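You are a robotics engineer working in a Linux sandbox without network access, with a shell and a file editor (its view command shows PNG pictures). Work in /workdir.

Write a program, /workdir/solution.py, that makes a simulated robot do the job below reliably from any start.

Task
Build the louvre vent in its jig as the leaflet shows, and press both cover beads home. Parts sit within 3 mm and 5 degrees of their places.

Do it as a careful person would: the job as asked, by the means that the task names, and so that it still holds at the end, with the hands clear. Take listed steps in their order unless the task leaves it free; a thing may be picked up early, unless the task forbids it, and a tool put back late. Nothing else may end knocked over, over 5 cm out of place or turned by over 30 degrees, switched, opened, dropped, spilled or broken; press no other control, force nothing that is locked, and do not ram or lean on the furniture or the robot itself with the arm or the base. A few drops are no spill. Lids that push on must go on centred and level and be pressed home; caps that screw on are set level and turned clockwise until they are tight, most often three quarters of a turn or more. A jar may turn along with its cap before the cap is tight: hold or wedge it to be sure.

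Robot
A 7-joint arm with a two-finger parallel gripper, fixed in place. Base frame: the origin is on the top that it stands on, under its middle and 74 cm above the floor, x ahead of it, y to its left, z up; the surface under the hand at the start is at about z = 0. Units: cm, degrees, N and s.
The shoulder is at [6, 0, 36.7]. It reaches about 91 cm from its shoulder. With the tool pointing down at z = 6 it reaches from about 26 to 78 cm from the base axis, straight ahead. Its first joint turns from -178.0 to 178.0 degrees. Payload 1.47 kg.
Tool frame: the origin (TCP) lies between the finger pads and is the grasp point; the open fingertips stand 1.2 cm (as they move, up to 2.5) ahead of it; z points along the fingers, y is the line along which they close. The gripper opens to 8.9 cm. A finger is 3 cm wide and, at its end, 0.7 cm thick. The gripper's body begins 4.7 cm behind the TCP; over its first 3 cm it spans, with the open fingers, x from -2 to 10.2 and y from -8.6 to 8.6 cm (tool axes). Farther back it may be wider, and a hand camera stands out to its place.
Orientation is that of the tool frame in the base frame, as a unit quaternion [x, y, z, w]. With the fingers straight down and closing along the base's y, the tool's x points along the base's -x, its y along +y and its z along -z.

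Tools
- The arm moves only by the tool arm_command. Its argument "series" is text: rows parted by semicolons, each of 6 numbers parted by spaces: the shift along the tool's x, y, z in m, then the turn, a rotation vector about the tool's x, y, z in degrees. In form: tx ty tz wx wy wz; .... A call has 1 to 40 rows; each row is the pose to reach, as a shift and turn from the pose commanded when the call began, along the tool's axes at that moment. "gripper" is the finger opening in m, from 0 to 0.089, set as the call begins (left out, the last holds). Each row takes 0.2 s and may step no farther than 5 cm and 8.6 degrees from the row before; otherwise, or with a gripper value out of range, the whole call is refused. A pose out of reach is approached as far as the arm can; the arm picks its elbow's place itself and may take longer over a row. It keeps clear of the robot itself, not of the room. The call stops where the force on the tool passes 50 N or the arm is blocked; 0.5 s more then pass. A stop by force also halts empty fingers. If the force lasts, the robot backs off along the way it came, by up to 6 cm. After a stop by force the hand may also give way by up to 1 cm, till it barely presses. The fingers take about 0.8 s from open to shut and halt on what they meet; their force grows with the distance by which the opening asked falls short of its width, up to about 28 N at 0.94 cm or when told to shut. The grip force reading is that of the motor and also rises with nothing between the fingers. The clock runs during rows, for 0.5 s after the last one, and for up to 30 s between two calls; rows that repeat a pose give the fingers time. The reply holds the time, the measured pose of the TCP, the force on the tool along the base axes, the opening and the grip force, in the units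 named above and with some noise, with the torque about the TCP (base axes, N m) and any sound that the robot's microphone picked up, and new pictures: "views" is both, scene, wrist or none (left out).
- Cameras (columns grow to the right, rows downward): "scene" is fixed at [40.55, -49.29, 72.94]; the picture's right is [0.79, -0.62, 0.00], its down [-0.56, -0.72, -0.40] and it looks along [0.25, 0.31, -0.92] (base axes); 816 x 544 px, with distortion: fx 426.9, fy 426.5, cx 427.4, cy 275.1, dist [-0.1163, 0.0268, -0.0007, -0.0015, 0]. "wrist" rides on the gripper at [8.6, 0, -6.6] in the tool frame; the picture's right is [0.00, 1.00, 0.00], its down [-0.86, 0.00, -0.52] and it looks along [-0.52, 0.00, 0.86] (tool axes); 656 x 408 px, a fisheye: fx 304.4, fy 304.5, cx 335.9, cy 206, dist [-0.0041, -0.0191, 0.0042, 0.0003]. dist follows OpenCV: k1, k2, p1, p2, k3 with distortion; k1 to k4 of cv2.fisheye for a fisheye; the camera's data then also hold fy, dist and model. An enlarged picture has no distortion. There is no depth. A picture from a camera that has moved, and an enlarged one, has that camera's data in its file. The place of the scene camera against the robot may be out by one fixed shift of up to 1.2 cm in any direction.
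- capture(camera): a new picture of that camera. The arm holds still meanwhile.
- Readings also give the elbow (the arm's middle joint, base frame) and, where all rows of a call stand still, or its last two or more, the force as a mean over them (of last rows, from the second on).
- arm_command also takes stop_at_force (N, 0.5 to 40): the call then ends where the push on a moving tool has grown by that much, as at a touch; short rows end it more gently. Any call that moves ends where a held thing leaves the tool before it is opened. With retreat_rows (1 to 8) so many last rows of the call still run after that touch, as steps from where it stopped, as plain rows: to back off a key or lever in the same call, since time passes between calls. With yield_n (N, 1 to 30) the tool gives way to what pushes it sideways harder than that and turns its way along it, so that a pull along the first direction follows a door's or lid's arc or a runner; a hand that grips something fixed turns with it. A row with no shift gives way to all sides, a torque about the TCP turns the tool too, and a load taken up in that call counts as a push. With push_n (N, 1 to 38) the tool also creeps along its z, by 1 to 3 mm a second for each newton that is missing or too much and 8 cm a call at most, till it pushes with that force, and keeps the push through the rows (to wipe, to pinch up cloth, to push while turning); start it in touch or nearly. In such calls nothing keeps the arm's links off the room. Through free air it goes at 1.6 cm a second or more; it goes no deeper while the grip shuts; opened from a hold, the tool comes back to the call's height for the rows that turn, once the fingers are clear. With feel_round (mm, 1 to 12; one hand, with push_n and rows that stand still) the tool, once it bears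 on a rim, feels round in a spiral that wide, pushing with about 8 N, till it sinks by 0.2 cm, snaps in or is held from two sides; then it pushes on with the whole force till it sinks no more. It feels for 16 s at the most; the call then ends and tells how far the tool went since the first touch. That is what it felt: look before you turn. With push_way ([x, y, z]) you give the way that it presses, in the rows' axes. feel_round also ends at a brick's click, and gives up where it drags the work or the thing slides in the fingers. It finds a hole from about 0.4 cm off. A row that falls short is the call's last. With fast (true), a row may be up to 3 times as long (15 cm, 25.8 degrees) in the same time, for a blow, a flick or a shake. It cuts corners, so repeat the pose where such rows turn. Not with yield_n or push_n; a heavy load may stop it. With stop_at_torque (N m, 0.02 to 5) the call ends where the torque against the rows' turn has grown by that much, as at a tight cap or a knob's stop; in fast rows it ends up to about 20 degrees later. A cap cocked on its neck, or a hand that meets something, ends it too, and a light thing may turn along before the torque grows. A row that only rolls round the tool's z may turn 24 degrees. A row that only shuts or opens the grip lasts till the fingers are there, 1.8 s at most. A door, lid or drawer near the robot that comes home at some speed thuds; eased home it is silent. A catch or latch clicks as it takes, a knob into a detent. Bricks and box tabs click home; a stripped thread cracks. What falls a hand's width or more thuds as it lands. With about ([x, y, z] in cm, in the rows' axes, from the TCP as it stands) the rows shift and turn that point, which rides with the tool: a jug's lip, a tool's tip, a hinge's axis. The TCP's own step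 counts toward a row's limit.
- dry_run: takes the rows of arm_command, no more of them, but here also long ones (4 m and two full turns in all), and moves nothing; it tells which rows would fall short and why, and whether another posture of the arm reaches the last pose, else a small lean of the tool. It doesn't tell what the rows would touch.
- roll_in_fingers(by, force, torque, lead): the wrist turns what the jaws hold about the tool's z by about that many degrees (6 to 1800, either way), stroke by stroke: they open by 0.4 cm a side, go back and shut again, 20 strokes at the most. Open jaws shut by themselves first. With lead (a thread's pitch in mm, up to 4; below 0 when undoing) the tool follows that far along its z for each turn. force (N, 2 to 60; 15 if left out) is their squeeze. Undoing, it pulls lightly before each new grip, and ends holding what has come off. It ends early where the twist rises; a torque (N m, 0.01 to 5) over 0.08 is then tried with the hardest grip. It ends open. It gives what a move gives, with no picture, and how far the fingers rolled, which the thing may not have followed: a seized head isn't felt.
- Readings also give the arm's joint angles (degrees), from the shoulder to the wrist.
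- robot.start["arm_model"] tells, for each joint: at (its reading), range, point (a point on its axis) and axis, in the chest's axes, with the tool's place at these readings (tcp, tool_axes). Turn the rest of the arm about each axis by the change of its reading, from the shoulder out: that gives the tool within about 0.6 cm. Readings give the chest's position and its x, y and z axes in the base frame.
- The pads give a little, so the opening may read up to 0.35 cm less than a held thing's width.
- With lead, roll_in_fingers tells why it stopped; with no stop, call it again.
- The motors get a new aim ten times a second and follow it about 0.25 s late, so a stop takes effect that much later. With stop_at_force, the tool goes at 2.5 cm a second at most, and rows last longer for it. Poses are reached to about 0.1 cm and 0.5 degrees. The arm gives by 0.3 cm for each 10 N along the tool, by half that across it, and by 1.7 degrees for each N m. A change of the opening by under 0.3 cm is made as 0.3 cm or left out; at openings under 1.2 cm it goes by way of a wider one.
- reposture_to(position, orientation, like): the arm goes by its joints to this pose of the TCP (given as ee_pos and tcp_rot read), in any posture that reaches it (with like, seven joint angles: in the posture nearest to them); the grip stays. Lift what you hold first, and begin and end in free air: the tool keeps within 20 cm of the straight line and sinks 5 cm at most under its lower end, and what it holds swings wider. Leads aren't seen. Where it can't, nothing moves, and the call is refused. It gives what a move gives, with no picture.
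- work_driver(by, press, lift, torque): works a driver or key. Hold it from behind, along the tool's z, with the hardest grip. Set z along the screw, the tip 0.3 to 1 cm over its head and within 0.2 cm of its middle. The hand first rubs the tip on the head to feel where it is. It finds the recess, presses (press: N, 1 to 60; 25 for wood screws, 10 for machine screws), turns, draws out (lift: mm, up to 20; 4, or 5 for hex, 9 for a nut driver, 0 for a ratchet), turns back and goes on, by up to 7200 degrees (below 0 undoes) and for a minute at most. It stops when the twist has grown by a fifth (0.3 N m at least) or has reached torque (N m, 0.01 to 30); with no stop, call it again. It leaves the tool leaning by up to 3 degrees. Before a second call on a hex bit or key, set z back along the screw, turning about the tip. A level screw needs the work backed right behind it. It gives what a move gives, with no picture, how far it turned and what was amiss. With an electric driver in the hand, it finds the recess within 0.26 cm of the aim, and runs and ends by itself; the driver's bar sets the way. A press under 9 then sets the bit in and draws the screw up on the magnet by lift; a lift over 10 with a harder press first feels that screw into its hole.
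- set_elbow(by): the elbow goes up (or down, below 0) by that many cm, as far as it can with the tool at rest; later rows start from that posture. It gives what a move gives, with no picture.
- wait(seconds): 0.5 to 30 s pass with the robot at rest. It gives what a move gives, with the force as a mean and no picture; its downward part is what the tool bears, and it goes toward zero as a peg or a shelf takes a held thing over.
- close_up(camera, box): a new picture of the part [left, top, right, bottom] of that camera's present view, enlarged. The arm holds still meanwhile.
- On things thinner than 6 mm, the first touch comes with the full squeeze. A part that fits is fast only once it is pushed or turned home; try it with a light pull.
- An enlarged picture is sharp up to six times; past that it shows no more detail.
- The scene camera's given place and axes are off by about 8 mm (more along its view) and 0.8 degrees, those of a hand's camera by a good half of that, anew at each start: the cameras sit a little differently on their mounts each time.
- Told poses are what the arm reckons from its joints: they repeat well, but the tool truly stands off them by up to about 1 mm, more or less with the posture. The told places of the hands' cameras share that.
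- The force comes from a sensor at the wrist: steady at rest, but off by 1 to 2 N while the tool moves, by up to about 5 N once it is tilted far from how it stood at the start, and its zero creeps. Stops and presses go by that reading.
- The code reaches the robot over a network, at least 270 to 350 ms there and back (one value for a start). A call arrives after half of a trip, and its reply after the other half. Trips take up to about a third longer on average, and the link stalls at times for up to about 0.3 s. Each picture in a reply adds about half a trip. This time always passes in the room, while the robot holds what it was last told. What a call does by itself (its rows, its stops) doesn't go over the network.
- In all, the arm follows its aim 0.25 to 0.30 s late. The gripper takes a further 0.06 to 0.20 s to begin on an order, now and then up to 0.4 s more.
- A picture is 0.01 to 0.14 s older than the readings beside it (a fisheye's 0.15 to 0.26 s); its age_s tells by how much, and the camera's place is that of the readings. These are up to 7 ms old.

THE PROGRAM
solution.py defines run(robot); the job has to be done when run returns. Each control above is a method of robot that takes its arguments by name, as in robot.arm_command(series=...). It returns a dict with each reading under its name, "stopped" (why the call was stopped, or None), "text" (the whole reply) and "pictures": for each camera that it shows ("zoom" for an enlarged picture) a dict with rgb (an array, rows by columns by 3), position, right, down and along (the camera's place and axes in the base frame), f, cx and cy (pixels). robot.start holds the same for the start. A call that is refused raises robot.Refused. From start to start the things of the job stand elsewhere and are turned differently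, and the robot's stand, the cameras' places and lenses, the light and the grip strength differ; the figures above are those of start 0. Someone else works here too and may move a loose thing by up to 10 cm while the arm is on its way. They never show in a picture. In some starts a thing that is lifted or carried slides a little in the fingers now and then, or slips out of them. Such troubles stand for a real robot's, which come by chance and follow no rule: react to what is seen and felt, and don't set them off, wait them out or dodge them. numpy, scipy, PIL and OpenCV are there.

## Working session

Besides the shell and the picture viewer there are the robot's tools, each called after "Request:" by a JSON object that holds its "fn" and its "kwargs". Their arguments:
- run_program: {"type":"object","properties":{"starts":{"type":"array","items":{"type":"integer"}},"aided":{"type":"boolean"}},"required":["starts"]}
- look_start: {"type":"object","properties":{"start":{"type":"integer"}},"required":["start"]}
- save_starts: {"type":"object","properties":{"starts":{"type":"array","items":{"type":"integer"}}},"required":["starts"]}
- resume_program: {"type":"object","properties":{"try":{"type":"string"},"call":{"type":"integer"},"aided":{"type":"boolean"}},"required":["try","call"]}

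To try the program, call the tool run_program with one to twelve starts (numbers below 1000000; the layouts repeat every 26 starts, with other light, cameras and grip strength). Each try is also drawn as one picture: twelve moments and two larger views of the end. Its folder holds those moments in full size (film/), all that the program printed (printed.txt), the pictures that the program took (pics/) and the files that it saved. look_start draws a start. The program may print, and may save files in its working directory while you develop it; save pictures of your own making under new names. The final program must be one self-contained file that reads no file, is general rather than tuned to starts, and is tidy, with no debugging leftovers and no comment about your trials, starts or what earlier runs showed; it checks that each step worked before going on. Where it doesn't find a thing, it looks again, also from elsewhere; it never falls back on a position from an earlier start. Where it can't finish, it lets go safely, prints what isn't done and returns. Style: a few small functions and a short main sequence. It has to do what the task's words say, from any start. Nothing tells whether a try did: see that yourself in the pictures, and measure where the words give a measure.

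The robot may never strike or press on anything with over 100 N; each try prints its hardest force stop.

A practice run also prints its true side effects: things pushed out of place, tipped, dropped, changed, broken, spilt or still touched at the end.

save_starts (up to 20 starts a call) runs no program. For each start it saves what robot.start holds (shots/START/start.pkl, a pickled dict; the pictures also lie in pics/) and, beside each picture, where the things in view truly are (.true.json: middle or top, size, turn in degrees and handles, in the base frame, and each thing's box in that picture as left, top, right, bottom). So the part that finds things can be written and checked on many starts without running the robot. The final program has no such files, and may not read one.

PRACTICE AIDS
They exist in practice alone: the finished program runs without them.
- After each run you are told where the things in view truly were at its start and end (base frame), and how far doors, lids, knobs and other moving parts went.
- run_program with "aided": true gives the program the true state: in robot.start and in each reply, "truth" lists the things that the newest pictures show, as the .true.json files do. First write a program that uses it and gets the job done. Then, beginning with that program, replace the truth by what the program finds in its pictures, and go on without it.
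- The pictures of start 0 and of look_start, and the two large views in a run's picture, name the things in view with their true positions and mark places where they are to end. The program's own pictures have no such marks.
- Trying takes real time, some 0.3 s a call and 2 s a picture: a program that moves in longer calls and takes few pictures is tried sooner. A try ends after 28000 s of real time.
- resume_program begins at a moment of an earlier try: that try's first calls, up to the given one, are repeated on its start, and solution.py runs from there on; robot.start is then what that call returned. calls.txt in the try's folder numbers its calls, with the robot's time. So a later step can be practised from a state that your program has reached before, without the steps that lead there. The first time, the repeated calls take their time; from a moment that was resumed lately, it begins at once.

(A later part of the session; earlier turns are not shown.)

```bash
cd /workdir && wc -l src/*.py && cat build.sh && cat src/00_head.py src/10_shapes.py
```

```text
  109 src/00_head.py
  129 src/10_shapes.py
  221 src/20_arm.py
  205 src/30_vision.py
  205 src/40_scene.py
  117 src/50_plan.py
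  117 src/60_work.py
 1103 total
#!/bin/bash
cd /workdir; cat src/*.py "$@" > solution.py; python3 -c "import ast;ast.parse(open('solution.py').read())"
"""Builds the louvre vent in its jig: two sides, two ends, six slats, two cover beads.

Lengths are in cm, angles in degrees, poses are 4x4 matrices. The jig's frame has x to the
right (toward the slat rack), y away from the robot and z up. A part's frame lies in the
middle of its top face, with x along it and y across it.
"""
from itertools import islice, product

import cv2
import numpy as np
from scipy.optimize import least_squares
from scipy.spatial.transform import Rotation

inv = np.linalg.inv
norm = np.linalg.norm


class Trouble(Exception):
    """A step did not work out."""


# ---------------------------------------------------------------- frames

def shift(x=0.0, y=0.0, z=0.0):
    pose = np.eye(4)
    pose[:3, 3] = x, y, z
    return pose


def turn(x=0.0, y=0.0, z=0.0):
    """The rotation by the vector (x, y, z)."""
    pose = np.eye(4)
    pose[:3, :3] = Rotation.from_rotvec([x, y, z], degrees=True).as_matrix()
    return pose


def offset(six):
    return shift(*six[:3]) @ turn(*six[3:])


def difference(a, b):
    """The shift and rotation vector that lead from pose a to pose b, in a's axes."""
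    d = inv(a) @ b
    return np.r_[d[:3, 3], Rotation.from_matrix(d[:3, :3]).as_rotvec(degrees=True)]


def path(poses, spacing=2.0):
    """The poses with others filled in on the straight ways between them."""
    filled = [poses[0]]
    for a, b in zip(poses, poses[1:]):
        d = difference(a, b)
        n = int(max(1, np.ceil(norm(d[:3]) / spacing), np.ceil(norm(d[3:]) / 8)))
        filled += [a @ offset(d * k / n) for k in range(1, n + 1)]
    return filled


def apply(pose, points):
    return np.asarray(points) @ pose[:3, :3].T + pose[:3, 3]


def heading(pose):
    return np.degrees(np.arctan2(pose[1, 0], pose[0, 0]))


# ---------------------------------------------------------------- boxes

def box(x0, x1, y0, y1, z0, z1):
    """A box as the pose of its middle and its half sizes."""
    low, high = np.array([x0, y0, z0]), np.array([x1, y1, z1])
    return shift(*(low + high) / 2), abs(high - low) / 2


def moved(pose, boxes, grow=0.0):
    return [(pose @ middle, half + grow) for middle, half in boxes]


def skin(boxes, spacing):
    """Points all over the faces of boxes."""
    points = []
    for middle, half in boxes:
        axes = [np.linspace(-1, 1, 1 + int(np.ceil(2 * h / spacing))) for h in half]
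        grid = np.stack(np.meshgrid(*axes), -1).reshape(-1, 3)
        points.append(apply(middle, grid[abs(grid).max(1) == 1] * half))
    return np.vstack(points)


def clearance(points, boxes):
    """The least distance from the points to the boxes; below 0 inside one."""
    points = points.reshape(-1, 3)
    low, high, least = points.min(0), points.max(0), 14.0
    for middle, half in boxes:
        span = abs(middle[:3, :3]) @ half
        if np.maximum(low - middle[:3, 3] - span, middle[:3, 3] - span - high).max() < least:
            out = abs((points - middle[:3, 3]) @ middle[:3, :3]) - half
            gap = norm(np.maximum(out, 0), axis=1) + np.minimum(out.max(1), 0)
            least = min(least, gap.min())
    return least


def hidden(eye, points, boxes):
    """Which of the points lie behind or in one of the boxes, as seen from the eye."""
    behind = np.zeros(len(points), bool)
    for middle, half in boxes:
        start = (eye - middle[:3, 3]) @ middle[:3, :3]
        ray = (points - eye) @ middle[:3, :3] + 1e-9
        a, b = (-half - start) / ray, (half - start) / ray
        enter, leave = np.minimum(a, b).max(1), np.maximum(a, b).min(1)
        behind |= (enter < leave) & (enter < 1) & (enter > 0)
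    return behind


# ---------------------------------------------------------------- the kit's shapes

UP = np.array([0.0, 0.0, 1.0])
LEAN = 40
SEATS = 3.1 * np.arange(2.5, -3, -1)
SOCKET, PEG, FLOOR = 11.2, 4.65, 0.75


def unit(vectors):
    return vectors / norm(vectors, axis=-1, keepdims=True)


def level(corners, z):
    return np.array([[x, y, z] for x, y in corners])


def rectangle(x, y, z):
    return level([(x, y), (-x, y), (-x, -y), (x, -y)], z)


def circle(x, y, z, radius):
    angles = np.radians(np.arange(0, 360, 22.5))
    return level(zip(x + radius * np.cos(angles), y + radius * np.sin(angles)), z)


def mark(corners, face=UP):
    """A line on a face, as edges: their two ends and the normals of the two faces there."""
    return [(a, b, face, face) for a, b in zip(corners, corners[1:])]


def loft(*rings):
    """The edges of a body, from its counter-clockwise sections, top first."""
    walls = [unit(np.cross(low - high, np.roll(high, -1, 0) - high))
             for high, low in zip(rings, rings[1:])]
    faces, edges = [0 * rings[0] + UP, *walls, 0 * rings[0] - UP], []
    for ring, above, below in zip(rings, faces, faces[1:]):
        edges += zip(ring, np.roll(ring, -1, 0), above, below)
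    for high, low, wall in zip(rings, rings[1:], walls):
        edges += zip(high, low, np.roll(wall, 1, 0), wall)
    return edges


def prism(corners, top, bottom):
    return loft(level(corners, top), level(corners, bottom))


def bevelled(x, y, height, bevel):
    return loft(rectangle(x - bevel, y - bevel, 0), rectangle(x, y, -bevel),
                rectangle(x, y, bevel - height), rectangle(x - bevel, y - bevel, -height))


def rim(x, y, z, radius):
    ring = circle(x, y, z, radius)
    return mark([*ring, ring[0]])


class Shape:
    """A thing's edges, sampled for fitting to pictures, and boxes that it fills."""

    def __init__(self, name, tint, size, edges, boxes, spacing=0.06, gaps=()):
        self.name, self.tint, self.size, self.boxes = name, tint, np.array(size), boxes
        samples = []
        for a, b, *faces in edges:
            count = max(2, int(norm(np.subtract(b, a)) / spacing))
            step = np.subtract(b, a) / count
            samples += [[a + k * step, step, *faces] for k in range(1, count)]
        self.samples = np.array([sample for sample in samples if not gaps or clearance(sample[0], gaps) > 0])


def side_shape(hand):
    """A side whose slats lean toward +x and whose grooves open toward hand * y."""
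    socket = np.array([(0.495, 1.1), (0.675, 0.35), (-0.675, 0.35), (-0.495, 1.1)])
    edges = prism([(12.7, 1.1), *socket + (SOCKET, 0), *socket - (SOCKET, 0), (-12.7, 1.1),
                   (-12.7, -1.1), (12.7, -1.1)], 0, -4)
    edges += rim(PEG, 0, 0, 0.322) + rim(-PEG, 0, 0, 0.322)
    slope = np.tan(np.radians(LEAN))
    for x in SEATS:
        edges += mark(level([(x + 0.99, 1.1), (x + 0.99, 0.45), (x + 1.9, 0.45)], 0))
        for wall in (x + 1.11, x + 1.96):
            edges += mark([(wall - z * slope, 1.1, -z) for z in (0.4, 3)], (0, 1, 0))
    mouths = [box(x + 0.95, x + 2.1, 1, 1.2, -0.1, 0.1) for x in SEATS]
    cores = [(-12.7, 12.7, -1.1, 0.35), (-10.5, 10.5, 0.35, 1.1), (11.9, 12.7, 0.35, 1.1),
             (-12.7, -11.9, 0.35, 1.1)]
    shape = Shape("side", "wood", (25.4, 2.2, 4), edges,
                  [box(a, b, hand * c, hand * d, -4, 0) for a, b, c, d in cores], gaps=mouths)
    shape.samples[..., 1] *= hand
    return shape


def end_shape():
    half = np.array([(5.98, -0.9), (5.98, -0.45), (6.7, -0.64), (6.7, 0.64), (5.98, 0.45), (5.98, 0.9)])
    return Shape("end", "wood", (13.4, 1.8, 4), prism([*half, *-half], 0, -4),
                 [box(-5.98, 5.98, -0.9, 0.9, -4, 0), box(-6.7, 6.7, -0.5, 0.5, -4, 0)])


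def jig_shape():
    wall = np.array([(8, -10.4), (15, -10.4), (15, 10.4), (8, 10.4), (8, 8.23), (12.76, 8.23),
                     (12.76, -8.23), (8, -8.23)])
    edges = prism(wall, 1.62, FLOOR) + prism(-wall, 1.62, FLOOR)
    edges += loft(rectangle(15, 10.4, FLOOR), rectangle(15, 10.4, 0.05))
    edges += loft(rectangle(10.08, 5.92, 1.15), rectangle(10.08, 5.92, FLOOR))
    boxes, seams = [box(-15, 15, -10.4, 10.4, 0, FLOOR), box(-10.08, 10.08, -5.92, 5.92, 0, 1.15)], []
    for x, y in product((-1, 1), (-1, 1)):
        edges += rim(13.91 * x, 9.31 * y, 1.7, 0.335)
        boxes += [box(12.76 * x, 15 * x, 0, 10.4 * y, 0, 1.62), box(8 * x, 15 * x, 8.23 * y, 10.4 * y, 0, 1.62)]
        seams += [box(14.9 * x, 16 * x, 0, 11 * y, 0.6, 0.9), box(8 * x, 16 * x, 10.3 * y, 11 * y, 0.6, 0.9)]
    return Shape("jig", "grey", (30, 20.8, 0), edges, boxes, 0.12, seams)


SIDES = {hand: side_shape(hand) for hand in (-1, 1)}
PLAIN_SIDE = Shape("side", "wood", (25.4, 2.2, 4), loft(rectangle(12.7, 1.1, 0), rectangle(12.7, 1.1, -4)),
                   [box(-12.7, 12.7, -1.1, 1.1, -4, 0)])
END, JIG = end_shape(), jig_shape()
BEAD = Shape("bead", "bead", (25.4, 2.2, 1), bevelled(12.7, 1.1, 1, 0.1),
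             [box(-12.6, 12.6, -1.03, 1.03, -0.95, -0.05)])
PEG_TIPS = np.array([(-PEG, 0, -1.7), (PEG, 0, -1.7)])
SLAT = Shape("slat", "slat", (13.2, 0.6, 4), bevelled(6.6, 0.3, 4, 0.13),
             [box(-6.5, 6.5, -0.22, 0.22, -3.92, -0.08)])
LEAFLET = Shape("leaflet", "other", (42, 19.3, 26.5), loft(rectangle(21, 0.15, 26.5), rectangle(21, 9.65, 0)),
                [(shift(y=9.65 * s) @ turn(x=20 * s) @ shift(y=-1.5 * s, z=14.1), np.array([21, 1.5, 14]))
                 for s in (-1, 1)], 0.5)

# What is screwed to the bench beside the jig, and the wall behind it, in the jig's frame.
SLOTS = [shift(21.8 + 3.5 * k, 5, 4.5) @ turn(z=90) for k in range(6)]
RACK = box(19.2, 41.9, -3.2, 13.2, 0, 1.7)
RESTS = [box(-40.6, -32.4, y - 0.8, y + 0.8, 0, 1.1) for y in (-3.5, 13.5)]
WALL = box(-150, 150, 33.5, 60, 0, 150)
```

```bash
cd /workdir && cat src/20_arm.py src/30_vision.py
```

```text
# ---------------------------------------------------------------- the robot's shape

DOWN = turn(x=180)
SHOULDER = np.array([6.0, 0.0])
GIVE = 0.03  # cm for each newton along the tool
POLE = box(-12.5, -6.5, 14.5, 20.5, 10, 100)
STAND = [box(-13.6, 13.6, -12.8, 21.8, 7, 10), box(-8, 8, -8, 8, 0, 7),
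         box(-1, 12.5, -6.5, 6.5, 10, 28), box(-2, 14, -8, 8, 28, 44), POLE,
         *[(turn(z=angle), np.array([12, 4, 2])) for angle in range(0, 180, 36)]]
BENCH = box(-150, 150, -150, 150, -20, 0)
BODY = [box(-2.2, 2.2, -5.3, 5.3, -9, -4.7), box(-3.8, 3.8, -5.3, 5.3, -16, -9),
        box(-4.5, 4.5, -4.5, 4.5, -29, -16), box(-6.5, -2, -2, 2, -12, -6),
        box(7, 11, -2.3, 2.3, -10, -5.6), box(3, 8, -0.7, 0.7, -13.5, -9)]


def fingertip(opening):
    """How far the fingertips stand ahead of the TCP."""
    return np.sqrt(36 - ((opening - 1.5) / 2) ** 2) - 3.53


def finger_boxes(opening):
    tip, pad = fingertip(opening), opening / 2
    steps = [(1.5, 0, 0.7, 1.8, 0), (1.5, 0, 1.3, 3.7, 1.8), (1.6, 0, 2.3, 5.2, 3.7),
             (1.6, 0, 3.4, 6.2, 5.2), (1.2, 0, 4.9, 8.5, 6.2)]
    return [box(-x, x, s * (pad + a), s * min(pad + b, 8.6), tip - back, tip - front)
            for x, a, b, back, front in steps for s in (-1, 1)]


def hand_boxes(opening):
    return finger_boxes(opening) + BODY


# ---------------------------------------------------------------- kinematics

class Kinematics:
    """The arm's joints, for many postures at once."""

    def __init__(self, start):
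        model, chest = start["arm_model"], np.array(start["chest position"])
        self.zero, self.range = np.array(model["at"]), np.array(model["range"])
        self.points, axes = np.array(model["point"]) + chest, np.array(model["axis"])
        self.axes = axes / norm(axes, axis=1, keepdims=True)
        self.tool = shift(*(model["tcp"] + chest))
        self.tool[:3, :3] = Rotation.from_matrix(np.transpose(model["tool_axes"])).as_matrix()

    def forward(self, postures):
        """The tool's poses, and a point on and the direction of each joint's axis."""
        poses = np.tile(np.eye(4), (len(postures), 1, 1))
        points, axes = [], []
        for point, axis, angles in zip(self.points, self.axes, (postures - self.zero).T):
            points.append(poses[:, :3, :3] @ point + poses[:, :3, 3])
            axes.append(poses[:, :3, :3] @ axis)
            joint = np.tile(np.eye(4), (len(postures), 1, 1))
            joint[:, :3, :3] = Rotation.from_rotvec(np.outer(np.radians(angles), axis)).as_matrix()
            joint[:, :3, 3] = point - joint[:, :3, :3] @ point
            poses = poses @ joint
        return poses @ self.tool, np.stack(points, 1), np.stack(axes, 1)

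    def solve(self, goals, postures, rounds=40):
        """Postures near the given ones that reach the goals, and how awkward each is."""
        low, high = self.range[:, 0] + 4, self.range[:, 1] - 4
        postures = np.clip(postures, low, high)
        for _ in range(rounds):
            poses, points, axes = self.forward(postures)
            twist = Rotation.from_matrix(goals[:, :3, :3] @ poses[:, :3, :3].transpose(0, 2, 1))
            error = np.hstack([goals[:, :3, 3] - poses[:, :3, 3], 20 * twist.as_rotvec()])
            rates = np.concatenate([np.cross(axes, poses[:, None, :3, 3] - points), 20 * axes], 2)
            ease = np.clip(np.minimum(postures - low, high - postures) / 15, 0.05, 1)
            ease[:, 2] *= 0.3
            eased = rates * ease[..., None]
            step = eased @ np.linalg.solve(rates.transpose(0, 2, 1) @ eased + 0.5 * np.eye(6),
                                           error[..., None])
            step = np.degrees(step[..., 0])
            step *= np.minimum(1, 15 / (abs(step).max(1, keepdims=True) + 1e-9))
            postures = np.clip(postures + step, low, high)
        return postures, np.where(abs(error).max(1) < 0.05, self.awkwardness(postures), np.inf)

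    def awkwardness(self, postures):
        """Grows near a joint's limit, a stretched elbow or a straight wrist."""
        room = np.minimum(postures - self.range[:, 0], self.range[:, 1] - postures)
        return (np.clip(1 - room / 14, 0, 1).sum(1) * 3 + abs(postures[:, 2]) / 60
                + abs(postures[:, 4]) / 120 + np.clip((55 - postures[:, 3]) / 10, 0, 4)
                + np.clip(1 - abs(postures[:, 5]) / 14, 0, 1))

    def postures(self, goals):
        """For each goal a few elbow-up postures with their awkwardness, the handiest first."""
        goals, seeds = np.array(goals), []
        for goal in goals:
            wrist = goal[:2, 3] - 24 * goal[:2, 2] - SHOULDER
            bearing = np.degrees(np.arctan2(wrist[1], wrist[0]))
            for twist in (0, -100, 100):
                roll = (bearing - heading(goal) - twist + 180) % 360 - 180
                seeds.append([bearing, 10, 0, 130, twist, 40, roll])
        postures, cost = self.solve(np.repeat(goals, 3, 0), np.array(seeds))
        order = cost.reshape(-1, 3).argsort(1) + 3 * np.arange(len(goals))[:, None]
        return postures[order], cost[order]

    def follow(self, posture, goals):
        """The postures along a way of the tool, or None where the arm cannot follow it."""
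        postures = [posture]
        for goal in goals:
            found, cost = self.solve(goal[None], postures[-1][None], 15)
            if not np.isfinite(cost[0]):
                return None
            postures.append(found[0])
        return np.array(postures)


# ---------------------------------------------------------------- moving the arm

class Arm:
    """The robot's controls, in terms of poses in the base frame."""

    def __init__(self, robot):
        self.robot, self.kinematics = robot, Kinematics(robot.start)
        self.load, self.snaps = [], 0
        self.note(robot.start)
        self.aim = self.tcp

    def note(self, reply):
        self.tcp = shift(*reply["ee_pos"])
        self.tcp[:3, :3] = Rotation.from_quat(reply["tcp_rot"]).as_matrix()
        self.joints, self.opening = np.array(reply["joint angles"]), reply["gripper_width"]
        self.force, self.stopped = np.array(reply["ft_force"]), reply["stopped"]
        self.snaps += "snap" in reply["text"].partition("heard:")[2]

    def rows(self, poses, **options):
        """Passes through the poses, one in each row; tells whether it got to the last."""
        for first in range(0, len(poses), 40):
            some = poses[first:first + 40]
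            rows = [difference(self.aim, pose) / [100, 100, 100, 1, 1, 1] for pose in some]
            series = "; ".join(" ".join(f"{v:.6f}" for v in row) for row in rows)
            self.note(self.robot.arm_command(series=series, **options))
            if self.stopped:
                self.aim = min(path([self.aim] + some, 0.04), key=lambda pose: norm(pose - self.tcp))
                return False
            self.aim = some[-1]
        return True

    def line(self, goals, spacing=2.0, **options):
        """Goes straight from goal to goal."""
        return self.rows(path([self.aim, *goals], spacing)[1:] + [goals[-1]], **options)

    def move(self, *goals):
        if not self.line(goals):
            raise Trouble(f"the hand was stopped ({self.stopped})")

    def touch(self, goals, force=6, spacing=0.3):
        """Feels its way through the goals; tells how far short of the last the tool has stayed."""
        self.line(goals, spacing, stop_at_force=force)
        return norm(difference(self.tcp, goals[-1])[:3])

    def push(self, direction, force):
        """Presses in a direction of the base frame."""
        self.rows([self.aim] * 6, push_n=force, push_way=(direction @ self.aim[:3, :3]).tolist())
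        self.aim = shift(*GIVE * force * direction) @ self.tcp

    def grip(self, opening):
        self.rows([self.aim] * 3, gripper=min(opening, 8.9) / 100)

    def rest(self):
        self.note(self.robot.wait(seconds=0.5))

    def limb_room(self, postures, boxes):
        """How much room the forearm and the elbow have in these postures."""
        joints = self.kinematics.forward(postures)[1]
        forearm = joints[:, 5] + np.linspace(0, 0.8, 5)[:, None, None] * (joints[:, 3] - joints[:, 5])
        return min(clearance(forearm, boxes) - 5.5, clearance(joints[:, 2], [POLE]) - 9)

    def room(self, postures, boxes):
        """How much room the arm, the hand and its load have in these postures."""
        hand = skin(hand_boxes(self.opening) + self.load, 2.5)
        points = np.array([apply(pose, hand) for pose in self.kinematics.forward(postures)[0]])
        return min(clearance(points, boxes), self.limb_room(postures, boxes))

    def ranked(self, goals, penalties):
        """The reachable goals' numbers, each with a posture, the handiest first."""
        postures, costs = self.kinematics.postures(goals)
        costs += abs(postures - self.joints).max(2) / 200 + np.array(penalties)[:, None]
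        for k, seed in zip(*np.unravel_index(np.argsort(costs, None), costs.shape)):
            if np.isfinite(costs[k, seed]):
                yield k, postures[k, seed]

    def routes(self, posture):
        """Ways to a posture through joint space: direct, or by way of a raised hand."""
        def raised(q):
            return np.array([q[0] + q[2], -15, 0, 130, 0, 65, np.clip(q[6] + q[4], -165, 165)])
        here, there = raised(self.joints), raised(posture)
        for via in ([], [(here + there) / 2], [here], [there], [here, there]):
            yield [self.joints] + via + [posture]

    def travel(self, goal, posture, boxes):
        """Swings the tool through free air to a goal, in the given posture."""
        ends = min(2.5, self.room(np.array([self.joints, posture]), boxes) - 0.3)
        ways = []
        for route in self.routes(posture):
            sweep = [np.linspace(a, b, 2 + int(abs(b - a).max() / 5)) for a, b in zip(route, route[1:])]
            ways.append((min(ends, self.room(np.vstack(sweep), boxes)), route))
            if ways[-1][0] >= ends:
                break
        room, route = max(ways, key=lambda way: way[0])
        if room < min(ends, 0.8):
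            raise Trouble("there is no free way for the hand")
        stops = [q for a, b in zip(route, route[1:])
                 for q in np.linspace(a, b, 2 + int(abs(b[0] + b[2] - a[0] - a[2]) / 70))[1:]]
        for pose, stop in zip([*self.kinematics.forward(np.array(stops))[0][:-1], goal], stops):
            self.reposture(pose, stop)
        self.rest()

    def reposture(self, goal, posture):
        quaternion = Rotation.from_matrix(goal[:3, :3]).as_quat()
        try:
            self.note(self.robot.reposture_to(position=goal[:3, 3].tolist(), like=posture.tolist(),
                                              orientation=quaternion.tolist()))
        except self.robot.Refused as refusal:
            raise Trouble(f"the arm cannot get there ({refusal})")
        self.aim = self.tcp if self.stopped else goal
        if self.stopped:
            raise Trouble(f"the arm was stopped on its way ({self.stopped})")


# ---------------------------------------------------------------- pictures

TINTS = {"bench": (0, 0), "grey": (0.33, 0.025), "slat": (0.68, -0.01), "wood": (1.05, 0),
         "bead": (0.8, 0.14), "other": (0.3, -0.2)}


def camera_pose(picture):
    pose = shift(*picture["position"])
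    axes = np.transpose([picture["right"], picture["down"], picture["along"]])
    pose[:3, :3] = Rotation.from_matrix(axes).as_matrix()
    return pose


def sample(image, pixels):
    """The image's values at an array of pixel positions."""
    flat = pixels.reshape(len(pixels), -1, 2).astype(np.float32)
    values = cv2.remap(image, flat, None, cv2.INTER_LINEAR, borderMode=cv2.BORDER_CONSTANT)
    return values.reshape(*pixels.shape[:-1], -1)


class View:
    """A picture without distortion. The camera's true place is its told one times `error`."""

    def __init__(self, picture, error, blockers):
        self.told, self.error, self.blockers = camera_pose(picture), error, blockers
        self.f, self.centre = picture["f"], np.array([picture["cx"], picture["cy"]])
        self.image = np.log(cv2.GaussianBlur(picture["rgb"].astype(np.float32), (0, 0), 0.9) + 12)
        self.size = np.array(self.image.shape[1::-1])

    def pose(self):
        return self.told @ self.error

    def project(self, points, nudge=np.eye(4)):
        seen = apply(inv(self.pose() @ nudge), points)
        return self.f * seen[..., :2] / np.maximum(seen[..., 2:], 0.1) + self.centre

    def tint(self):
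        """Each pixel's warmth and redness, which hardly change with the light's strength."""
        red, green, blue = cv2.split(np.log(np.exp(self.image) - 8))
        return np.dstack([red - blue, red - green - 0.43 * (red - blue)])

    def kinds(self, bench):
        """For each pixel how much it looks like each tint; all zero where the robot is in the way."""
        tint = self.tint() - np.float32(bench)
        tint[..., 0] = np.clip(tint[..., 0], 0, 1.1)
        odds = [np.exp(-0.5 * (((tint - np.float32(mean)) / np.float32([0.12, 0.04])) ** 2).sum(2))
                for mean in TINTS.values()]
        kinds = np.dstack(odds) / (sum(odds) + 1e-12)[..., None]
        free = np.ones(kinds.shape[:2], np.uint8)
        for block in moved(np.eye(4), self.blockers, 0.7):
            corners = skin([block], 3)
            corners = corners[apply(inv(self.pose()), corners)[:, 2] > 3]
            if len(corners):
                cv2.fillConvexPoly(free, cv2.convexHull(self.project(corners).astype(np.int32)), 0)
        return kinds * free[..., None]

    def directions(self, blur):
        """The edges' directions, with their angles doubled so that their sign drops out."""
        x, y = (cv2.Sobel(self.image, cv2.CV_32F, k, 1 - k, scale=1 / 8) for k in (1, 0))
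        field = np.dstack([(x * x - y * y).sum(2), 2 * (x * y).sum(2)])
        field /= (x * x + y * y).sum(2, keepdims=True) + 0.05 ** 2
        return cv2.GaussianBlur(field, (0, 0), blur)

    def edges(self, shape, pose, boxes):
        """The shape's edge points in sight, their normals in the picture, and how surely each shows."""
        points, along, *faces = shape.samples.transpose(1, 0, 2)
        eye = self.pose()[:3, 3]
        ray = unit(apply(inv(pose), eye) - points)
        one, two = ((face * ray).sum(1) for face in faces)
        fold = (faces[0] * faces[1]).sum(1)
        smooth = (np.minimum(one, two) > 0) & (fold > 0.9) & (fold < 0.999)
        pixels = self.project(apply(pose, points))
        run = self.project(apply(pose, points + along)) - pixels
        seen = (np.maximum(one, two) > 0.05) & ~smooth & (abs(pixels - self.size / 2) < self.size / 2 - 6).all(1)
        seen &= np.diff(np.cumsum(seen * norm(run, axis=1)) // 3, prepend=0) > 0
        seen[seen] = ~hidden(eye, apply(pose, points[seen] + 0.03 * (faces[0] + faces[1])[seen]),
                             self.blockers + boxes + moved(pose, shape.boxes))
        inner = (np.minimum(one, two) > 0) & (fold < 0.999)
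        return points[seen], unit(run[seen, ::-1] * [1, -1] + 1e-12), np.where(inner[seen], 0.15, 1)

    def nearest_edges(self, pixels, normals, reach):
        """How far along each normal the likeliest edge lies, and how clear it is (0 to 1)."""
        steps = np.arange(-np.ceil(2 * reach) - 2, np.ceil(2 * reach) + 3)
        lines = pixels[:, None] + steps[:, None] * normals[:, None]
        aside = 1.5 * normals[:, None, ::-1] * [1, -1]
        profile = sum(sample(self.image, np.clip(lines + k * aside, 0, self.size - 1)) for k in (-1, 0, 1))
        slope = norm(np.gradient(profile, axis=1), axis=2) / 3
        left, middle, right = slope[:, :-2], slope[:, 1:-1], slope[:, 2:]
        clear = np.where((middle > left) & (middle >= right), middle ** 2 / (middle ** 2 + 0.04 ** 2), 0)
        best = np.arange(len(pixels)), (clear * np.exp(-0.5 * (steps[1:-1] / reach) ** 2)).argmax(1)
        bend = np.minimum(left[best] + right[best] - 2 * middle[best], -1e-6)
        return steps[1:-1][best[1]] + np.clip((left[best] - right[best]) / bend / 2, -1, 1), clear[best]


# ---------------------------------------------------------------- finding things roughly

CELL = 0.5


def bench_tint(views):
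    tints = np.vstack([view.tint()[::4, ::4].reshape(-1, 2) for view in views])
    return np.median(tints[(tints[:, 0] < -0.15) & (tints[:, 0] > -0.7)], 0)


class Chart:
    """The tints of a square of the bench as the views show them from above."""

    def __init__(self, views, bench, middle, reach):
        steps = np.arange(-reach, reach, CELL)
        self.places = np.dstack(np.meshgrid(middle[0] + steps, middle[1] + steps))
        self.views, self.kinds = views, [view.kinds(bench) for view in views]

    def layer(self, height):
        points = np.dstack([self.places, np.full(self.places.shape[:2], height)])
        total = sum(sample(kinds, view.project(points)) for view, kinds in zip(self.views, self.kinds))
        return dict(zip(TINTS, cv2.split(total / (total.sum(2, keepdims=True) + 0.2))))

    def best(self, tint, length, width, height, taken=()):
        """The best match for a rectangle of that tint on the blue bench: its score and pose."""
        layer = self.layer(height)
        inside = layer[tint] - layer["bench"]
        for pose, size in taken:
            local = (self.places - pose[:2, 3]) @ unit(pose[:2, :2].T).T
            inside[(abs(local) < np.array(size[:2]) / 2 + 0.6).all(2)] = -0.3
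        around = np.minimum(layer["bench"] * 2, 1) - layer["other"]
        count = int(np.hypot(length + 6, width + 6) / CELL / 2)
        grid = CELL * np.dstack(np.meshgrid(*[np.arange(-count, count + 1)] * 2))
        matches = []
        for angle in range(0, 180, 3):
            local = abs(grid @ turn(z=angle)[:2, :2]) - (length / 2, width / 2)
            core, near = (np.clip(0.5 + (out - local) / CELL, 0, 1).prod(2) for out in (0, 2))
            score = (cv2.filter2D(inside, -1, core / core.sum(), borderType=cv2.BORDER_CONSTANT) + 0.5 *
                     cv2.filter2D(around, -1, (near - core) / (near - core).sum(), borderType=cv2.BORDER_CONSTANT))
            cell = np.unravel_index(score.argmax(), score.shape)
            matches.append((score[cell], shift(*self.places[cell], height) @ turn(z=angle)))
        return max(matches, key=lambda match: match[0])


# ---------------------------------------------------------------- fitting edges

def rates(view, pose, points, with_camera=False):
    """How the points move in the picture with the six (or twelve) unknowns of a fit."""
    here = view.project(apply(pose, points))
    nudges = [offset(0.01 * axis) for axis in np.eye(6)]
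    there = [view.project(apply(pose @ nudge, points)) for nudge in nudges]
    there += [view.project(apply(pose, points), nudge) for nudge in nudges if with_camera]
    return here, (np.array(there) - here) / 0.01


def search(views, shape, pose, spread, boxes):
    """The pose on a grid around the given one whose edges match the pictures best."""
    chosen = np.argsort(np.array(spread) * [1, 1, 1, 0.02, *[shape.size[0] / 150] * 2])[-3:]
    grid = np.zeros((15 ** 3, 6))
    grid[:, chosen] = list(product(np.linspace(-2, 2, 15), repeat=3))
    score, edges = -0.004 * (grid ** 2).sum(1), [view.edges(shape, pose, boxes) for view in views]
    for view, (points, normals, _) in zip(views, edges):
        if len(points) > 20:
            every = 1 + len(points) // 400
            here, change = rates(view, pose, points[::every])
            x, y = normals[::every].T
            step = norm(change, axis=2).mean(1) * spread * 4 / 14
            field = view.directions(max(1.0, 0.5 * step.max()))
            found = sample(field, here + np.tensordot(grid * spread, change, 1))
            match = (found * np.c_[x * x - y * y, 2 * x * y]).sum(2).mean(1)
            score += match / max(match.max(), 0.02) * len(points) / sum(len(seen[0]) for seen in edges)
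    return pose @ offset(grid[score.argmax()] * spread)


def fit(views, shape, guess, spread, boxes=(), camera_spread=()):
    """Fits a shape's edges to the views. Gives its pose and the share of the edges found.

    `spread` tells how far the guess may be off. With `camera_spread`, the camera's error,
    which the views share, is corrected as well.
    """
    boxes, firmness = list(boxes), 1 / np.r_[spread, camera_spread] ** 2
    pose = search(views, shape, guess, spread, boxes)
    for reach in (5, 4, 3, 2, 2, 1.5, 1.5):
        slack = np.r_[difference(guess, pose), difference(np.eye(4), views[0].error)][:len(firmness)]
        matrix, pull, found, sought = np.diag(firmness), -firmness * slack, 0, 10
        for view in views:
            points, normals, sure = view.edges(shape, pose, boxes)
            if len(points):
                here, change = rates(view, pose, points, len(firmness) > 6)
                gap, clear = view.nearest_edges(here, normals, reach)
                across, weight = (change * normals).sum(2), 0.2 * clear / (1 + (2 * gap / reach) ** 2) ** 2
                matrix += (across * weight) @ across.T
                pull += (across * weight) @ gap
                found, sought = found + sure @ ((clear > 0.15) & (abs(gap) < 1.5)), sought + sure.sum()
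        step = np.linalg.solve(matrix, pull)
        pose = pose @ offset(step[:6])
        if len(step) > 6:
            views[0].error[:] = views[0].error @ offset(step[6:])
    return pose, found / sought


def refit(views, shape, guess, spread, boxes=()):
    """Like `fit`, but casts farther about while too few of the edges are found."""
    best = fit(views, shape, guess, spread, boxes)
    for scale in (2.5, 6):
        if best[1] < 0.8:
            pose = fit(views, shape, guess, scale * np.array(spread), boxes)[0]
            best = max(best, fit(views, shape, pose, spread, boxes), key=lambda found: found[1])
    return best
```

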